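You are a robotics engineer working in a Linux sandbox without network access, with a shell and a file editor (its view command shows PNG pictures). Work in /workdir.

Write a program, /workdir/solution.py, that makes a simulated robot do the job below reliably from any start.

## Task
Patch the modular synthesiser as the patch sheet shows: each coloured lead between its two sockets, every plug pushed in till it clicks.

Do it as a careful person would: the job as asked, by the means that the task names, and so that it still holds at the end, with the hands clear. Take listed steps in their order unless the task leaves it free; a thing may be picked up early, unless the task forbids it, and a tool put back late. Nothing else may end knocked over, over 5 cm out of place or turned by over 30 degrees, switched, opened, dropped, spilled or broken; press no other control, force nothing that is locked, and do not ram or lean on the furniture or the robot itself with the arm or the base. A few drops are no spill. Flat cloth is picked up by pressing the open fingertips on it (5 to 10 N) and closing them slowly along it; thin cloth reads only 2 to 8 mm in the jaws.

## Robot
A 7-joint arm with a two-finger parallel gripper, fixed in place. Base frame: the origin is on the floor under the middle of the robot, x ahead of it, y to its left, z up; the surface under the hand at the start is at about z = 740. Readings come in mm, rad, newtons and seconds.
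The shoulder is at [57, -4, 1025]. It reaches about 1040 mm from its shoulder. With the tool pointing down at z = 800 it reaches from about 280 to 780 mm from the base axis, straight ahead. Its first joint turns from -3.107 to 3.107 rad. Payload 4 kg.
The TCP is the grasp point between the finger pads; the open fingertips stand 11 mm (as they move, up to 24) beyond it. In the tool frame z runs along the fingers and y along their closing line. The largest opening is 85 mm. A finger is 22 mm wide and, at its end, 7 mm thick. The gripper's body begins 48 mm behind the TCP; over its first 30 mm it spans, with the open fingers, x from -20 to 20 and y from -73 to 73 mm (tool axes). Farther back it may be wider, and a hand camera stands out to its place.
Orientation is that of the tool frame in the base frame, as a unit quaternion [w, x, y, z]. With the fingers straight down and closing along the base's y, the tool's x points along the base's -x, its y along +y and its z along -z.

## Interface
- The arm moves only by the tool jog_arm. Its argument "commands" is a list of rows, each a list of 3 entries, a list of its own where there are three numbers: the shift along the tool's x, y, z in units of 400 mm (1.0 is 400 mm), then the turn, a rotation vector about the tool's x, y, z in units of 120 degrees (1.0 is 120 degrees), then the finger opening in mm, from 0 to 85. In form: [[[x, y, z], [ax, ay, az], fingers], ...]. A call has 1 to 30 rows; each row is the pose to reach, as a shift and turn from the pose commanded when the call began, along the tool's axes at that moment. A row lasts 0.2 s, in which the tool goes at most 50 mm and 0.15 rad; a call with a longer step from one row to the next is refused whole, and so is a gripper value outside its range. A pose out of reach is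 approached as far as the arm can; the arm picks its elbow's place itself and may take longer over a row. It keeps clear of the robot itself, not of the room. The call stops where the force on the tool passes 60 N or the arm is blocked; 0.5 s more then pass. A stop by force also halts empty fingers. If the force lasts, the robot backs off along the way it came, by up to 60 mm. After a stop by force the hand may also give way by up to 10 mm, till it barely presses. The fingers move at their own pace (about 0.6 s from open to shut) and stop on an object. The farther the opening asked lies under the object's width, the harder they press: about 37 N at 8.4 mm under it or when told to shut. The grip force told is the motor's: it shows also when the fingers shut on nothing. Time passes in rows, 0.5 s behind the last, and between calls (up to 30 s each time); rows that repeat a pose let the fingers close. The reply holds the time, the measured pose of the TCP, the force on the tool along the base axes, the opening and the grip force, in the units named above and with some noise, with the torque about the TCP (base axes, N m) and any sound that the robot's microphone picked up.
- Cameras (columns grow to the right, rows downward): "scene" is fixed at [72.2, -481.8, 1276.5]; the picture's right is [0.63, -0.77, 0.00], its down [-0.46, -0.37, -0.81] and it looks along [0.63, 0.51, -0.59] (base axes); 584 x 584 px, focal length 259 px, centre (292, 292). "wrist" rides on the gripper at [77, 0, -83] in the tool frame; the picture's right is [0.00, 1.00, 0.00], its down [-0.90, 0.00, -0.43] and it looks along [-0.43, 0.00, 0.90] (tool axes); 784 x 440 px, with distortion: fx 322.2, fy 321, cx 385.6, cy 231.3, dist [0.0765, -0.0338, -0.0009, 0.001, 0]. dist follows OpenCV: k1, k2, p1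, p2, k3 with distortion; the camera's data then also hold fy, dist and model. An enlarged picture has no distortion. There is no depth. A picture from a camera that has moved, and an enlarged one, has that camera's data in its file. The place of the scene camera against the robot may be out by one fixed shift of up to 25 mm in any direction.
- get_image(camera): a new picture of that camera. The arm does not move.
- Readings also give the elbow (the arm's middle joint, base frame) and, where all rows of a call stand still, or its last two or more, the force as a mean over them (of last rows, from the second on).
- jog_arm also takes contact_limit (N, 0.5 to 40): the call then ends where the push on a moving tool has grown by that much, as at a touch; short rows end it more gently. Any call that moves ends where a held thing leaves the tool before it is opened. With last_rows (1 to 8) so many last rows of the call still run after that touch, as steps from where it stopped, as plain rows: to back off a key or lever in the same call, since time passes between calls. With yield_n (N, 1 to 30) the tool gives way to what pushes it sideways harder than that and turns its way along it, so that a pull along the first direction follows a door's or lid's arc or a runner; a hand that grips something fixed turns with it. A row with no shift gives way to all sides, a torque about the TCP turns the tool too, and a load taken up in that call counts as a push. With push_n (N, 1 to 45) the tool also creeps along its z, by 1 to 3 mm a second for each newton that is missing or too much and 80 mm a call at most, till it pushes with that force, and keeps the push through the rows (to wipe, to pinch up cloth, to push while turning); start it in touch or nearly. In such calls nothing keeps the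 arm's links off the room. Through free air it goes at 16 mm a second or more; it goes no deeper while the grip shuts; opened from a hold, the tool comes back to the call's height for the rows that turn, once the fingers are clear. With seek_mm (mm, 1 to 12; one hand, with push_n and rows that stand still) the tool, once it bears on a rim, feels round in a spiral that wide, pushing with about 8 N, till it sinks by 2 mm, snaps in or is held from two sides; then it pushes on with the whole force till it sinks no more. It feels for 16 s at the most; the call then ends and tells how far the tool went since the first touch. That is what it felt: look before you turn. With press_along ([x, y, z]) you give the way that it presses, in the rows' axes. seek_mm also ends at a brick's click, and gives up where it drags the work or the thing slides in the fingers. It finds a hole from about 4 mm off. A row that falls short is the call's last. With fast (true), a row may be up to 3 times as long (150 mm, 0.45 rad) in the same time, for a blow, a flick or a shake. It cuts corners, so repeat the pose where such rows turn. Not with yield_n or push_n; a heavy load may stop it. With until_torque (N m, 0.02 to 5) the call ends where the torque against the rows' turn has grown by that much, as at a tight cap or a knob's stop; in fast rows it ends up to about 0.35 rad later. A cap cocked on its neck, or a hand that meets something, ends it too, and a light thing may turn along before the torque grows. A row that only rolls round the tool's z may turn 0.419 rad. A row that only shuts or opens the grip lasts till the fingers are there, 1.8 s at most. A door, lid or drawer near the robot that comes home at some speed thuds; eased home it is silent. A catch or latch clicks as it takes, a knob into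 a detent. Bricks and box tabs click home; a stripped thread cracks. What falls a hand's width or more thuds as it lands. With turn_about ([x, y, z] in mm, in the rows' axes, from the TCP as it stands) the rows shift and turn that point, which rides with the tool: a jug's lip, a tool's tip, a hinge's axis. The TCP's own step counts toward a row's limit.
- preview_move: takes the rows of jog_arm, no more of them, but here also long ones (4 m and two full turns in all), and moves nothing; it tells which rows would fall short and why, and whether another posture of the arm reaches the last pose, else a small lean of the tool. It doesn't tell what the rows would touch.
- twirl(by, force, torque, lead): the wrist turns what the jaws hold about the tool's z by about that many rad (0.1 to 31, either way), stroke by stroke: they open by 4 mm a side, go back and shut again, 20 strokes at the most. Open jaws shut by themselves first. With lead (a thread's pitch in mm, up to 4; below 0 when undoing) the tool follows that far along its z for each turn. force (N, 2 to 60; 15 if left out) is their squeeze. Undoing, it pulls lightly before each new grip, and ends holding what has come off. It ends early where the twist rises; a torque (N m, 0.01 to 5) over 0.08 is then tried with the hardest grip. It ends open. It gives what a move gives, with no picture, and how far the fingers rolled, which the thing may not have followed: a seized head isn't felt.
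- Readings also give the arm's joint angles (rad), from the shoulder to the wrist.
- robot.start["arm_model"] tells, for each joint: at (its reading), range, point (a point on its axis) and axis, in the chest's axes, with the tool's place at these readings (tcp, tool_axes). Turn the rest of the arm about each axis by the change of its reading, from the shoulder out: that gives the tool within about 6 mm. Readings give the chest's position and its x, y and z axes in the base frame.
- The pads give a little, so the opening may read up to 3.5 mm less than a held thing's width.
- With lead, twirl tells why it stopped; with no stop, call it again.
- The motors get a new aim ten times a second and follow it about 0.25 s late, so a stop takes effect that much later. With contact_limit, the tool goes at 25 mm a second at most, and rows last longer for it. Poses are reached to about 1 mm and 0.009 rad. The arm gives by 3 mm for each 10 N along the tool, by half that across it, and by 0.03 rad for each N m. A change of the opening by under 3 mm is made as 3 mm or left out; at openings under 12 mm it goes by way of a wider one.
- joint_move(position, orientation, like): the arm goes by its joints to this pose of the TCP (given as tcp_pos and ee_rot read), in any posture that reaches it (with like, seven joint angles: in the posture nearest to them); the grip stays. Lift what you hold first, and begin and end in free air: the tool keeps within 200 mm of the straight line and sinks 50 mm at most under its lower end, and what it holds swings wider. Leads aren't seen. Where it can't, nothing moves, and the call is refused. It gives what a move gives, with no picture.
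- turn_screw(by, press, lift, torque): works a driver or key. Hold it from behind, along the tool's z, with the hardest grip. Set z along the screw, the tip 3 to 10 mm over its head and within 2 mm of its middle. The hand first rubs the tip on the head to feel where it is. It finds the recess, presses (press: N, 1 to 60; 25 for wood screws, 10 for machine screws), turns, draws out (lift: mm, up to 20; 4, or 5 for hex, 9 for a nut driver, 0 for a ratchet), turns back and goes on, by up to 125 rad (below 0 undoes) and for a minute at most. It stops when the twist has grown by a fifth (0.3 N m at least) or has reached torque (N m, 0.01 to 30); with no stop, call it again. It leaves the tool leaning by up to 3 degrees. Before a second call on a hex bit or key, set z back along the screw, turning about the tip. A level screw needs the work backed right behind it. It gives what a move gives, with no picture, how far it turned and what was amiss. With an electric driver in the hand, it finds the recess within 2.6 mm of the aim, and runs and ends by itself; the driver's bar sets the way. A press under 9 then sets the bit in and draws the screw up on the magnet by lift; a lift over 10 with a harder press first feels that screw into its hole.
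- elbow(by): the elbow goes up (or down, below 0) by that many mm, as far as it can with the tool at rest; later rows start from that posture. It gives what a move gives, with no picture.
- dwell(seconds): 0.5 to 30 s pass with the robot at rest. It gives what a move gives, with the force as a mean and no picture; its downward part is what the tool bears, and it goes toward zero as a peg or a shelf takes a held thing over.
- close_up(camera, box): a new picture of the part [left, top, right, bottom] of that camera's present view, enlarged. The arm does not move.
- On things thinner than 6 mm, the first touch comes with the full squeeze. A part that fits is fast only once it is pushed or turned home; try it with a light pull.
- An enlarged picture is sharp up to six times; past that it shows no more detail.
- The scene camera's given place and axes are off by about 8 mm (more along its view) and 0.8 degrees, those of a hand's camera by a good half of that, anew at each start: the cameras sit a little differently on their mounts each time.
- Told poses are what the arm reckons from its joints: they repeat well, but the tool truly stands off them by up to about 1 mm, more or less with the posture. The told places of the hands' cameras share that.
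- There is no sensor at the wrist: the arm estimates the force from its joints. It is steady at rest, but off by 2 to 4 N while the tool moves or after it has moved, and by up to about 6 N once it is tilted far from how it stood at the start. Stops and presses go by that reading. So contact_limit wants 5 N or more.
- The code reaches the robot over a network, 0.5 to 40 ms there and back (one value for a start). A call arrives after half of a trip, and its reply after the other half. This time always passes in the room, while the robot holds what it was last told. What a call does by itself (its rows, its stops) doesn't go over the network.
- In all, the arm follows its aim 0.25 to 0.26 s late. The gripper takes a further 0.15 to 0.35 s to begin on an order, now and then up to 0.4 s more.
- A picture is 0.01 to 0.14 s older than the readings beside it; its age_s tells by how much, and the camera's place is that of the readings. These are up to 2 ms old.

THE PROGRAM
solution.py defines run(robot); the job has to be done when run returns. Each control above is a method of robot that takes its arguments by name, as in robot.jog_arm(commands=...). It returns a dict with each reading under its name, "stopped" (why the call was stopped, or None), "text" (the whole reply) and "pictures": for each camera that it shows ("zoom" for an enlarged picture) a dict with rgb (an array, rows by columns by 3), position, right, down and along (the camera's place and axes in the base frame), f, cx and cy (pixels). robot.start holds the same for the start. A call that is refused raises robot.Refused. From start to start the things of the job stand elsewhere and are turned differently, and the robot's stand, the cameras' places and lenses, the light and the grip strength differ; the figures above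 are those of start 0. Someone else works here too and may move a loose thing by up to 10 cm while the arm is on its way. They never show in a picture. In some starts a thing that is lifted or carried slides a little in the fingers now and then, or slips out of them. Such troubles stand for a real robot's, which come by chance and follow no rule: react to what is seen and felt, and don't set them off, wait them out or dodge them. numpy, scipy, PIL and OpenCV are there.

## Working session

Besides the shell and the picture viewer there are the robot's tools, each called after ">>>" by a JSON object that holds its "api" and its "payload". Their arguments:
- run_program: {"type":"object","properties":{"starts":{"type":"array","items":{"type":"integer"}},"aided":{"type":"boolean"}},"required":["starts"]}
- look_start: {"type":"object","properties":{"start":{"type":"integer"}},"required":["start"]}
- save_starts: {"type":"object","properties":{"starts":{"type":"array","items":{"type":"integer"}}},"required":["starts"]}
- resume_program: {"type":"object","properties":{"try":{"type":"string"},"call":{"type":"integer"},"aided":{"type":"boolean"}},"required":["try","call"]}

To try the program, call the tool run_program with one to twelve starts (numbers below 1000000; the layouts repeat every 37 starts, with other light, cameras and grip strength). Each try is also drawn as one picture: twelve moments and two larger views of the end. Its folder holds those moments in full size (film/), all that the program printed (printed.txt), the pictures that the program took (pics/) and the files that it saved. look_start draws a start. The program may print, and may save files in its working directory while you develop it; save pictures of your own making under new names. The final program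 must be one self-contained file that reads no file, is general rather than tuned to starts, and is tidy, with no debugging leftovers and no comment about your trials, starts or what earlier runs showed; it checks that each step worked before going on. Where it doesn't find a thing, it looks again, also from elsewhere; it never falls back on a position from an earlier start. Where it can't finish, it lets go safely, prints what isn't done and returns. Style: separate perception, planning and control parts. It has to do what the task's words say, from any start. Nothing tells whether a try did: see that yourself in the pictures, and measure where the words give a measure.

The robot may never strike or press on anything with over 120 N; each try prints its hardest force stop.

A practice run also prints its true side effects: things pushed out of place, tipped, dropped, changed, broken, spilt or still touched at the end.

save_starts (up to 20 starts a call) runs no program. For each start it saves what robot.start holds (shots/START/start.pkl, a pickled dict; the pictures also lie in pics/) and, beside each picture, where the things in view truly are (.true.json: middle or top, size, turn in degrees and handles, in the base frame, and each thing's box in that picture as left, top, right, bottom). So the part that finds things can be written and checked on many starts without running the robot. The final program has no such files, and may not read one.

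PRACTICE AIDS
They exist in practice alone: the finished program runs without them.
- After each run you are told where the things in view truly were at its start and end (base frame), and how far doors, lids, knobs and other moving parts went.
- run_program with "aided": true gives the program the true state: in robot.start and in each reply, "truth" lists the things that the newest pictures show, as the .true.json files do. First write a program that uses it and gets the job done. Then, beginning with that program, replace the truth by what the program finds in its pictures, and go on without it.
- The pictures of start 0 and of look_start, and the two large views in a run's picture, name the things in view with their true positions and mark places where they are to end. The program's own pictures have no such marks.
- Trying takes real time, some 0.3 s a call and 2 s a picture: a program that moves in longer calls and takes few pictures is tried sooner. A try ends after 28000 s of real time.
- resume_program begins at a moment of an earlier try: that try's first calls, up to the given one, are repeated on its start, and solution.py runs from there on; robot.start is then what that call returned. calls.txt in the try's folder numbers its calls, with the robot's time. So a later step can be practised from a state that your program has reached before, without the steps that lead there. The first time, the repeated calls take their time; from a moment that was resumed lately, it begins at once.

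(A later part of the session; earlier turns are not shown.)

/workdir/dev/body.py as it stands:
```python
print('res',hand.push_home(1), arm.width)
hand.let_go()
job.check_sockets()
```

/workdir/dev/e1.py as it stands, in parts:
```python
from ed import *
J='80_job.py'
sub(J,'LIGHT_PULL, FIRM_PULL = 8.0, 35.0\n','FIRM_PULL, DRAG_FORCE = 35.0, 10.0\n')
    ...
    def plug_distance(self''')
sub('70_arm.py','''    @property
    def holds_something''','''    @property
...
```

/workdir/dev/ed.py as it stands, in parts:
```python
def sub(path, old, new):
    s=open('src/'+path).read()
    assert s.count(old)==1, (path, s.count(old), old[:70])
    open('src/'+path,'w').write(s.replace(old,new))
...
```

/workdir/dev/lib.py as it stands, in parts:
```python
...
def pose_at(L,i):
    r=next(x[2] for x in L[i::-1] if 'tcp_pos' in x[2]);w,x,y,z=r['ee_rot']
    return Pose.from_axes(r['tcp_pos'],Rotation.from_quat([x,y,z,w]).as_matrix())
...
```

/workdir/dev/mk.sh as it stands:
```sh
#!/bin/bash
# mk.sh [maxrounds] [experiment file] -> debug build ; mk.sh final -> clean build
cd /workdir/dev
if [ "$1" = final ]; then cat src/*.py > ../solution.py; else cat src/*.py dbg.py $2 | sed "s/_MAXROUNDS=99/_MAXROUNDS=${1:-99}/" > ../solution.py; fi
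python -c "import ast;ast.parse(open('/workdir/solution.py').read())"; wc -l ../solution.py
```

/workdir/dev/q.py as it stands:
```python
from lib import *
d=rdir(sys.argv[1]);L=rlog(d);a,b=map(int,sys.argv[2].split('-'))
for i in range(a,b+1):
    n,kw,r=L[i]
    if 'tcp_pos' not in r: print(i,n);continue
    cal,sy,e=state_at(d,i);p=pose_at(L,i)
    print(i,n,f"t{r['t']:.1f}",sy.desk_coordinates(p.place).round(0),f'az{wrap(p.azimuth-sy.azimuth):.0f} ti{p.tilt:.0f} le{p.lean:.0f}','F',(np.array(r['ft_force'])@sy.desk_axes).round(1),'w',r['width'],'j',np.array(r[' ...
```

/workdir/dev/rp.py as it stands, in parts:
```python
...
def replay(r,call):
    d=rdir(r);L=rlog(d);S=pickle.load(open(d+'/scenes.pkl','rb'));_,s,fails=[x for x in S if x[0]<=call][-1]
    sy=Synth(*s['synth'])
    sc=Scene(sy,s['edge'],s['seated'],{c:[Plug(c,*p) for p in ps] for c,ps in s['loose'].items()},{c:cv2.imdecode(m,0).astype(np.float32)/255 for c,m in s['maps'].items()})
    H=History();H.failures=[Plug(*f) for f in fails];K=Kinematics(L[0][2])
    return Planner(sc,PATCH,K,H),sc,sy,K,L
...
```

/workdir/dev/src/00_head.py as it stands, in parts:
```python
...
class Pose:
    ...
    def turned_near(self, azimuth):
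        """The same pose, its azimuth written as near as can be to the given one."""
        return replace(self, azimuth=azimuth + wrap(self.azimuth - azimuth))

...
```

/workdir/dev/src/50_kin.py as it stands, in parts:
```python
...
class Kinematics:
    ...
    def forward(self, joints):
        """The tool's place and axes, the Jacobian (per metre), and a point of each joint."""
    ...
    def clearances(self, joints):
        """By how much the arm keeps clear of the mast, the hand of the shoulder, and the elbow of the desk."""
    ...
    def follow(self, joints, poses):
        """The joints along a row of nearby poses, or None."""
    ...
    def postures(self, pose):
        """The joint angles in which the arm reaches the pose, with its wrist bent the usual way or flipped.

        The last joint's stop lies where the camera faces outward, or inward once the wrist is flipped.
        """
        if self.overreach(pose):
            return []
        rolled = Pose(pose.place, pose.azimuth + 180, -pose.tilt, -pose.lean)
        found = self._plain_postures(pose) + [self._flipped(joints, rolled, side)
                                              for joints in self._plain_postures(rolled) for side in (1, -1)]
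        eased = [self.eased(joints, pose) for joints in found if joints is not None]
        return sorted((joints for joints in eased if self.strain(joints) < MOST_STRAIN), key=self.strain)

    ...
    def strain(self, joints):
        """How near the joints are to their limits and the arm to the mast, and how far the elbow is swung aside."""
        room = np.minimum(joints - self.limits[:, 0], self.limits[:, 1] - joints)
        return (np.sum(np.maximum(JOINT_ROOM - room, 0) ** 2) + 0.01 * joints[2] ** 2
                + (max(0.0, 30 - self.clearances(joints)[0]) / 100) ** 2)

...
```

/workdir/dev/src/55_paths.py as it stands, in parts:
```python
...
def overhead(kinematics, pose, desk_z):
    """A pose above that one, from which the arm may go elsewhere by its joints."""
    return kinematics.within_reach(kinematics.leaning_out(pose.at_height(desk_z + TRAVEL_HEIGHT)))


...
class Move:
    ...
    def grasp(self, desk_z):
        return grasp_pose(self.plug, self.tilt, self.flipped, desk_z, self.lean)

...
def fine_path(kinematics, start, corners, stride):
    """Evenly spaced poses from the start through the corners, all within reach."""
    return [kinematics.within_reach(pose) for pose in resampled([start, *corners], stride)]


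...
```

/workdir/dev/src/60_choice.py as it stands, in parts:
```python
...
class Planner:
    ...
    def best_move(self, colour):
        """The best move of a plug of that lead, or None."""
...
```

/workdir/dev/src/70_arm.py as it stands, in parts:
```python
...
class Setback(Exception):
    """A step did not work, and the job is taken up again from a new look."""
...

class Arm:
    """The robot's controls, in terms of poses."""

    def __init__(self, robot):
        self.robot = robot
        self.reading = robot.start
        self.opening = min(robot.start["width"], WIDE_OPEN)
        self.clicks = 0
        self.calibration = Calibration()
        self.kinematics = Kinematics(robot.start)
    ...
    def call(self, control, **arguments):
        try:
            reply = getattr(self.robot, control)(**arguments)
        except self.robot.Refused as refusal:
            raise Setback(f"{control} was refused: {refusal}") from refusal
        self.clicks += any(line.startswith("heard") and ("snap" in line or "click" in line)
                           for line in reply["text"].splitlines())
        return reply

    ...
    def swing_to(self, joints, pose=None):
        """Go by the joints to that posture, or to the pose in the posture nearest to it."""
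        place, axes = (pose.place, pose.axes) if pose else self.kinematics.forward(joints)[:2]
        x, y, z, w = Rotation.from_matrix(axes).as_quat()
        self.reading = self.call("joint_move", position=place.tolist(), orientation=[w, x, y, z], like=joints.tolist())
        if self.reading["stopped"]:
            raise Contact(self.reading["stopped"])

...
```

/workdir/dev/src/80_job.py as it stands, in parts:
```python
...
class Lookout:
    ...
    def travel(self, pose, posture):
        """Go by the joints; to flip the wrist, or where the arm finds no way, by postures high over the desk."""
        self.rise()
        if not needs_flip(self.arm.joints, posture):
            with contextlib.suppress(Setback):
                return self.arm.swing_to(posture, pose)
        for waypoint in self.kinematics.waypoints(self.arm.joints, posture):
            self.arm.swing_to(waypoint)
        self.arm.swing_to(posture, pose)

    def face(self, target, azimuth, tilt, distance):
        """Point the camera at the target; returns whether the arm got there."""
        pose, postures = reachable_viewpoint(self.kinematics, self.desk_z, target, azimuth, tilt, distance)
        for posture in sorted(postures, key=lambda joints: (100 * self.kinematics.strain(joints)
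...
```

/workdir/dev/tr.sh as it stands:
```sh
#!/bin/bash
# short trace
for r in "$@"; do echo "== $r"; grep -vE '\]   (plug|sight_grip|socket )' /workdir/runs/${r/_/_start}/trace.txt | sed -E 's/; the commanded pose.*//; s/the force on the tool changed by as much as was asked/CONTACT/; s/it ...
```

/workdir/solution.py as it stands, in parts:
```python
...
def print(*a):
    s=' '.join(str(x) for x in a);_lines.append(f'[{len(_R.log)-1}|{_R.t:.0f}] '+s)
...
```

```bash
cd /workdir/dev; cp -r src src_v13; python snaps.py 047; echo; for s in 391 392 393 396 400 401; do ./tr.sh 047_$s | grep -E "==|Setback|unplug|press_again|push_home|hop|loop|thud" | cut -c1-130; done; ./mk.sh final; awk 'length>120' ../solution.py | wc -l; grep -nE "open\(|pickle|truth|/workdir|print\(" ../solution.py; python - <<'E'
import re
s=open('/workdir/solution.py').read()
print(len(re.findall(r'\n\n\n\n',s)), len(re.findall(r' +\n',s)))
E
cat src/20_panel.py | grep -nE '"""|#' | cut -c1-130
```

```text
390 snap 10 pop 0 thud 0 left 0 F 4 | 391 snap 10 pop 0 thud 0 left 0 F 5 | 392 snap 10 pop 0 thud 0 left 0 F 10 | 393 snap 10 pop 0 thud 0 left 0 F 7 | 394 snap 10 pop 0 thud 0 left 0 F 5 | 395 snap 10 pop 0 thud 0 left 0 F 7 | 396 snap 10 pop 0 thud 0 left 0 F 8 | 398 snap 10 pop 0 thud 0 left 0 F 39 | 399 snap 10 pop 0 thud 0 left 0 F 6 | 400 snap 10 pop 0 thud 0 left 0 F 4 | 401 snap 10 pop 0 thud 0 left 0 F 6 | 403 snap 10 pop 0 thud 0 left 0 F 5 | 
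== 047_391
[18|100]   loop blue 24 off None
[50|212]   loop blue 27 off None
[83|308]   loop blue 25 off None
[111|389]   loop blue 25 off None
[122|412] Setback: the fingers shut to 6.5 mm on the purple plug
[132|444]   loop blue 25 off None
[162|514]   loop blue 25 off None
== 047_392
[18|72]   loop green 29 off None
[45|149]   loop green 25 off None
[74|209]   loop green 29 off None
[160|481] Setback: the green plug is not held properly
== 047_393
[321|882] Setback: joint_move was refused: it found no way there; nothing moved
[329|900] Setback: joint_move was refused: it found no way there; nothing moved
== 047_396
[45|123]   loop green 29 off None
[74|185]   loop green 30 off None
[271|731] Setback: the purple plug does not lie as it was seen
== 047_400
[18|61]   loop green 9 off None
[42|117]   loop green 9 off None
[73|217]   loop green 9 off None
[106|300]   loop green 9 off None
== 047_401
[18|54]   loop green 18 off None
[49|159]   loop green 15 off None
[82|244]   loop green 15 off None
[94|278] Setback: the fingers shut to 22.4 mm on the green plug
[104|310]   loop green 14 off None
2691 ../solution.py
0
2081:                print("A look failed:", setback)
2501:            print("The hand could not be drawn back:", setback)
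2675:                print("Setback:", setback)
2685:        print("Patched:", ", ".join(f"{colour} {a} to {b}" for colour, (a, b) in job.lookout.patch.items()))
2687:            print(f"The plug in socket {number} looks home, but was not heard to click.")
2691:        print(f"Stopped: {reason}. Not done: {left or 'the whole patch'}.")
0 0
3:# =============================================================================
4:# Perception: the front panel
5:# =============================================================================
8:    """A ring (or a dot, with no inner radius) on a dark ground, in pixels."""
16:    """The normalised correlation with a pattern, centred on each pixel."""
28:    """Likely places of the synthesiser, from the pattern of its lamps and rings."""
56:    """Rings, lamps and screws near their expected places: (panel points, pixels)."""
84:    """Fit the panel to its marks in the views; returns the fit and the marks that agree.
87:    """
115:    """How far that socket's ring shows from where it is thought to be, or None."""
124:    """The synthesiser as one picture shows it, or None.
127:    """
```

```bash
cd /workdir/dev; cat rp.py; ./tr.sh 047_393 | grep -B2 -A2 refused | cut -c1-130; python q.py 047_393 317-321 | cut -c1-140;  python q.py 047_393 327-329 | cut -c1-140; grep -n -i "refus" ../runs/047_start393/calls.txt | cut -c1-400
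```

```text
from lib import *
import offplan
PATCH=offplan.PATCH
def replay(r,call):
    d=rdir(r);L=rlog(d);S=pickle.load(open(d+'/scenes.pkl','rb'));_,s,fails=[x for x in S if x[0]<=call][-1]
    sy=Synth(*s['synth'])
    sc=Scene(sy,s['edge'],s['seated'],{c:[Plug(c,*p) for p in ps] for c,ps in s['loose'].items()},{c:cv2.imdecode(m,0).astype(np.float32)/255 for c,m in s['maps'].items()})
    H=History();H.failures=[Plug(*f) for f in fails];K=Kinematics(L[0][2])
    return Planner(sc,PATCH,K,H),sc,sy,K,L
def explain(move,sy,K):
    grasp=move.grasp(sy.desk_z);grip=move.plug.in_tool(grasp);entry=overhead(K,grasp,sy.desk_z)
    ps=K.postures(entry);print(offplan.fmt(sy,replace(move,posture=np.ones(7))),'postures',len(ps))
    for j in ps:
        st=move.stages(sy,K,grasp,grip);j0=j
        path=fine_path(K,entry,[*close_looks(K,grasp,sy),grasp,*itertools.chain(*st.values())],40)
        if move.socket: path+=resampled([path[-1],path[-1].shifted(sy.inward*STANDOFF)],40)
        for i,p in enumerate(path):
            n=K.step(j,p);ok=clears_things(p,PLUG_WIDTH,sy,1.0)
            if n is None or not ok: print('   ',j0,'|',i,len(path),'clear',ok,sy.desk_coordinates(p.place).round(),round(p.azimuth-sy.azimuth),round(p.tilt),round(p.lean),j);break
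            j=n
        else: print('   ',j0,'ok')
[286|774] make yellow@[-425 121 7.] az146 tilt22.0 f0 l0 -> 2 park[-472 100.] turn-146 bend-1 
[317|855] make yellow@[-379 125 7.] az71 tilt22.0 f0 l0 -> 8 turn-71 
[321|882] Setback: joint_move was refused: it found no way there; nothing moved
[327|893] make yellow@[-380 124 7.] az70 tilt22.0 f0 l0 -> 8 turn-70 
[329|900] Setback: joint_move was refused: it found no way there; nothing moved
[335|910] make yellow@[-380 124 7.] az70 tilt0.0 f0 l0 -> [-333 87 7.] turn0 
[363|984] make yellow@[-330 85 7.] az59 tilt22.0 f0 l0 -> 8 turn-59 
317 get_image
318 joint_move t858.9 [368. 349. 418.] az-34 ti10 le-34 F [ 0.4 -0.3 -1. ] w 85.1 j [ 0.22  0.17 -0.02  1.48 -2.55 -1.3  -0.  ] {} 0 
319 joint_move t862.6 [270. 183. 812.] az-42 ti85 le-32 F [ 3.3 -0.  -0.4] w 85.1 j [ 0.37 -0.21  0.01  1.48 -2.52 -0.27 -0.03] {} 0 
320 joint_move t878.0 [197. 139. 810.] az-25 ti85 le-25 F [ 3.1 -1.1 -0.3] w 85.1 j [ 0.34 -0.21  0.    1.48  2.58 -0.27  0.98] {} 0 
321 joint_move t881.9 [-326.  233.  409.] az71 ti31 le10 F [ 1.4 -2.6 -0.5] w 85.1 j [ 1.18  0.17 -0.05  1.49  2.61 -1.29  0.95] {} 0 
327 get_image
328 joint_move t896.4 [110. 155. 410.] az-14 ti22 le24 F [ 1.1 -0.7  0. ] w 85.1 j [ 0.26  0.17  0.01  1.48  2.59 -1.3   0.43] {} 0 
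329 joint_move t899.5 [-326.  233.  409.] az71 ti31 le10 F [ 3.1 -2.1 -1.2] w 85.1 j [ 1.17  0.18 -0.06  1.48  2.62 -1.3   0.95] {} 0 
```

```bash
cd /workdir/dev; cat > t1.py <<'E'
from rp import *
for r,c,col in (('047_393',317,'yellow'),('046_379',49,'blue')):
    P,sc,sy,K,L=replay(r,c);m=P.best_move(col)
    e=overhead(K,m.grasp(sy.desk_z),sy.desk_z)
    print(m.posture,e.place,round(e.tilt),round(e.lean),K.clearances(m.posture),K.strain(m.posture))
    w=np.array(L[c+4][2]['joint angles']);print(' from',w,pose_at(L,c+4).place)
    for s in np.linspace(0,1,6):
        j=w+(m.posture-w)*s;print('   ',np.round(K.clearances(j)),K.forward(j)[0].round())
    st=pose_at(L,c+4).turned_near(e.azimuth);t=K.follow(w,fine_path(K,st,[e],35));print(' jog',t and t[-1])
print(K.limits.T)
E
python t1.py
```

```text
[ 1.71  0.46  0.31  1.71  2.81 -0.54  0.96] [ 96.69 585.45 955.72] 22 -16 (np.float64(6.09339694651247), np.float64(295.5146185446165), np.float64(381.74629531914934)) 0.12135107612363719
 from [ 1.19  0.17 -0.05  1.49  2.61 -1.29  0.95] [  67.7  472.4 1150.2]
    [ 84. 234. 419.] [  67.  472. 1150.]
    [ 75. 254. 415.] [  78.  502. 1106.]
    [ 62. 270. 408.] [  86.  528. 1064.]
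    [ 44. 282. 401.] [  92.  550. 1023.]
    [ 25. 291. 392.] [ 96. 569. 987.]
    [  6. 296. 382.] [ 97. 585. 956.]
 jog [ 1.57  0.45  0.11  1.71  3.   -0.52  0.8 ]
[ 1.7   0.36  0.59  1.84  2.8  -0.73  0.98] [210.35 465.72 954.4 ] 14 -10 (np.float64(15.460048965225283), np.float64(248.81050359918635), np.float64(397.78110802936453)) 0.08397481233708413
 from [ 1.16  0.17 -0.07  1.49  2.61 -1.29  0.97] [  67.8  472.  1150. ]
    [ 85. 235. 419.] [  67.  472. 1150.]
    [ 79. 247. 416.] [  96.  483. 1103.]
    [ 67. 254. 412.] [ 124.  486. 1058.]
    [ 52. 257. 408.] [ 153.  484. 1017.]
    [ 34. 255. 403.] [182. 477. 982.]
    [ 15. 249. 398.] [211. 466. 955.]
 jog [ 1.45  0.33  0.25  1.83  2.99 -0.7   0.8 ]
[[-3.   -2.15 -3.    0.25 -3.   -1.99 -3.  ]
 [ 3.    2.15  3.    2.48  3.    1.99  3.  ]]
```

```bash
cd /workdir/dev; python - <<'E'
from ed import *
sub('70_arm.py','''class Arm:
''','''class Refusal(Setback):
    """The robot would not make a move."""


class Arm:
''')
sub('70_arm.py','raise Setback(f"{control} was refused','raise Refusal(f"{control} was refused')
sub('80_job.py','''            self.arm.swing_to(waypoint)
        self.arm.swing_to(posture, pose)
''','''            self.arm.swing_to(waypoint)
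        try:
            self.arm.swing_to(posture, pose)
        except Refusal:
            self.arm.follow([pose])
''')
E
grep gaps ../runs/047_start393/trace.txt | awk -F'[[|]' '$2==317'; grep -n "make" ../runs/047_start393/trace.txt | cut -c1-90 | head -14; grep gaps ../runs/046_start379/trace.txt | awk -F'[[|]' '$2==49'
```

```text
3:[18|62] make blue@[ -2. 121.   7.] az-108 tilt18.0 f0 l0 -> 4 park[160. 100.] turn108 be
14:[49|160] make blue@[ 88. 106.   7.] az-62 tilt18.0 f0 l0 -> 6 parkNone turn62 
25:[78|219] make green@[-165.  161.    7.] az-169 tilt18.0 f0 l0 -> 7 park[268. 100.] turn
36:[106|314] make green@[211.  91.   7.] az-72 tilt22.0 f0 l0 -> 10 parkNone turn72 
47:[135|371] make red@[271. 199.   7.] az160 tilt18.0 f0 l0 -> 5 park[-304.  100.] turn-16
58:[163|452] make red@[-225.  112.    7.] az65 tilt22.0 f0 l0 -> 1 parkNone turn-65 
69:[196|535] make purple@[456.  85.   7.] az149 tilt0.0 f0 l0 -> [434. 141.   7.] parkNone
77:[225|615] make purple@[439. 142.   7.] az-150 tilt22.0 f0 l0 -> 9 park[340. 100.] turn1
88:[256|710] make purple@[272. 117.   7.] az-66 tilt27.0 f0 l0 -> 11 parkNone turn66 
99:[286|774] make yellow@[-425.  121.    7.] az146 tilt22.0 f0 l0 -> 2 park[-472.  100.] t
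110:[317|855] make yellow@[-379.  125.    7.] az71 tilt22.0 f0 l0 -> 8 parkNone turn-71 
114:[327|893] make yellow@[-380.  124.    7.] az70 tilt22.0 f0 l0 -> 8 parkNone turn-70 
118:[335|910] make yellow@[-380.  124.    7.] az70 tilt0.0 f0 l0 -> [-333.   87.    7.] pa
124:[363|984] make yellow@[-330.   85.    7.] az59 tilt22.0 f0 l0 -> 8 parkNone turn-59 
[49|152]   gaps {6: 0.8}
```

```bash
cd /workdir/dev; python mkres.py 047_393 314 "{4:'blue',6:'blue',7:'green',10:'green',5:'red',1:'red',9:'purple',11:'purple',2:'yellow'}" "(4,6,7,10,5,1,9,11,2)"; python q.py 047_393 313-316 | cut -c1-90
```

```text
2778 ../solution.py
313 get_image
314 joint_move t851.4 [-348.  110.  291.] az20 ti0 le0 F [ 1.2 -0.4  0.8] w 85.1 j [ 1.15 
315 get_image
316 joint_move t855.0 [343. 108. 291.] az-25 ti-0 le0 F [ 0.2 -0.5 -0.3] w 85.1 j [ 0.04  
```

>>> {"api": "resume_program", "payload": {"try": "047_start393", "call": 314, "aided": true}}

```text
start 393: the program ran to its end; ended at 952 s after 36 calls; force stops 0; side effects: none; picture: runs/048_start393/film.png
truly, at the start (base frame, mm): red synthesiser lead middle [652.0, 159.0, 743.0]; red synthesiser plug middle [540.0, 117.0, 747.0], turned -58.0 degrees; red synthesiser plug middle [564.0, 78.0, 747.0], turned -58.0 degrees; yellow synthesiser lead middle [179.0, 634.0, 743.0]; yellow synthesiser plug middle [45.0, 618.0, 747.0], turned -73.0 degrees; yellow synthesiser plug middle [58.0, 574.0, 747.0], turned -73.0 degrees; blue synthesiser lead middle [310.0, 429.0, 743.0]; blue synthesiser plug middle [358.0, 318.0, 747.0], turned 35.0 degrees; blue synthesiser plug middle [396.0, 345.0, 747.0], turned 35.0 degrees; green synthesiser lead middle [240.0, 538.0, 744.0]; green synthesiser plug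 middle [189.0, 437.0, 747.0], turned -28.0 degrees; green synthesiser plug middle [229.0, 415.0, 747.0], turned -28.0 degrees; purple synthesiser lead middle [857.0, 155.0, 743.0]; purple synthesiser plug middle [738.0, 136.0, 747.0], turned -70.0 degrees; purple synthesiser plug middle [754.0, 93.0, 747.0], turned -70.0 degrees
truly, at the end (base frame, mm): red synthesiser lead middle [300.0, 441.0, 828.0]; red synthesiser plug middle [420.0, 479.0, 800.0], turned 141.0 degrees; red synthesiser plug middle [308.0, 570.0, 800.0], turned 162.0 degrees; yellow synthesiser lead middle [363.0, 408.0, 833.0]; yellow synthesiser plug middle [336.0, 547.0, 800.0], turned 148.0 degrees; yellow synthesiser plug middle [504.0, 412.0, 800.0], turned 169.0 degrees; blue synthesiser lead middle [349.0, 396.0, 824.0]; blue synthesiser plug middle [448.0, 457.0, 800.0], turned 115.0 degrees; blue synthesiser plug middle [392.0, 502.0, 800.0], turned 141.0 degrees; green synthesiser lead middle [463.0, 310.0, 816.0]; green synthesiser plug middle [560.0, 366.0, 800.0], turned 131.0 degrees; green synthesiser plug middle [476.0, 434.0, 800.0], turned 141.0 degrees; purple synthesiser lead middle [490.0, 283.0, 831.0]; purple synthesiser plug middle [588.0, 344.0, 800.0], turned 114.0 degrees; purple synthesiser plug middle [532.0, 389.0, 800.0], turned 145.0 degrees; modular synthesiser middle [504.0, 498.0, 804.0], turned -39.0 degrees
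[35|952] Patched: red 1 to 5, yellow 2 to 8, blue 4 to 6, green 7 to 10, purple 9 to 11 | setbacks 0 | real 141
```

```bash
cd /workdir/dev; ./tr.sh 048_393; python q.py 048_393 6-13 | cut -c1-140; ./mk.sh final; cp -r src src_v14; cp ../solution.py final_v14.py; cd /workdir; python -c "import solution; print(solution.run)"; rm -rf __pycache__
```

```text
== 048_393
[6|862] make yellow@[-380 125 7.] az70 tilt22.0 f0 l0 -> 8 turn-70 
[35|952] Patched: red 1 to 5, yellow 2 to 8, blue 4 to 6, green 7 to 10, purple 9 to 11
6 get_image
7 joint_move t866.5 [370. 352. 419.] az-34 ti10 le-34 F [1.2 0.6 0.9] w 85.1 j [ 0.21  0.18 -0.04  1.48 -2.54 -1.3  -0.  ] {} 0 
8 joint_move t870.2 [270. 185. 812.] az-43 ti84 le-33 F [ 3.   0.4 -0.4] w 85.1 j [ 0.36 -0.21  0.    1.48 -2.49 -0.26 -0.05] {} 0 
9 joint_move t885.5 [197. 140. 810.] az-25 ti86 le-25 F [ 3.1 -1.2  0. ] w 85.1 j [ 0.35 -0.21  0.    1.48  2.58 -0.27  0.96] {} 0 
10 joint_move t889.3 [-326.  234.  409.] az71 ti31 le10 F [ 1.4 -1.5 -0.1] w 85.1 j [ 1.17  0.18 -0.07  1.48  2.62 -1.29  0.94] {} 0 
11 jog_arm t891.6 [-375.  126.  215.] az70 ti22 le-16 F [ 0.6 -0.   0.9] w 85.1 j [ 1.66  0.45  0.24  1.7   2.86 -0.54  0.91] {} 9 
12 jog_arm t893.0 [-375.  126.  215.] az70 ti22 le-16 F [0.7 0.1 0.9] w 36.3 j [ 1.66  0.45  0.24  1.7   2.86 -0.54  0.91] {} 2 
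13 jog_arm t894.7 [-390.  169.  152.] az70 ti22 le-0 F [ 0.3 -1.1  0.3] w 36.3 j [ 1.54  0.56  0.14  1.7   2.61 -0.65  1.07] {} 6 
2698 ../solution.py
<function run at 0x7fed7fe280e0>
```

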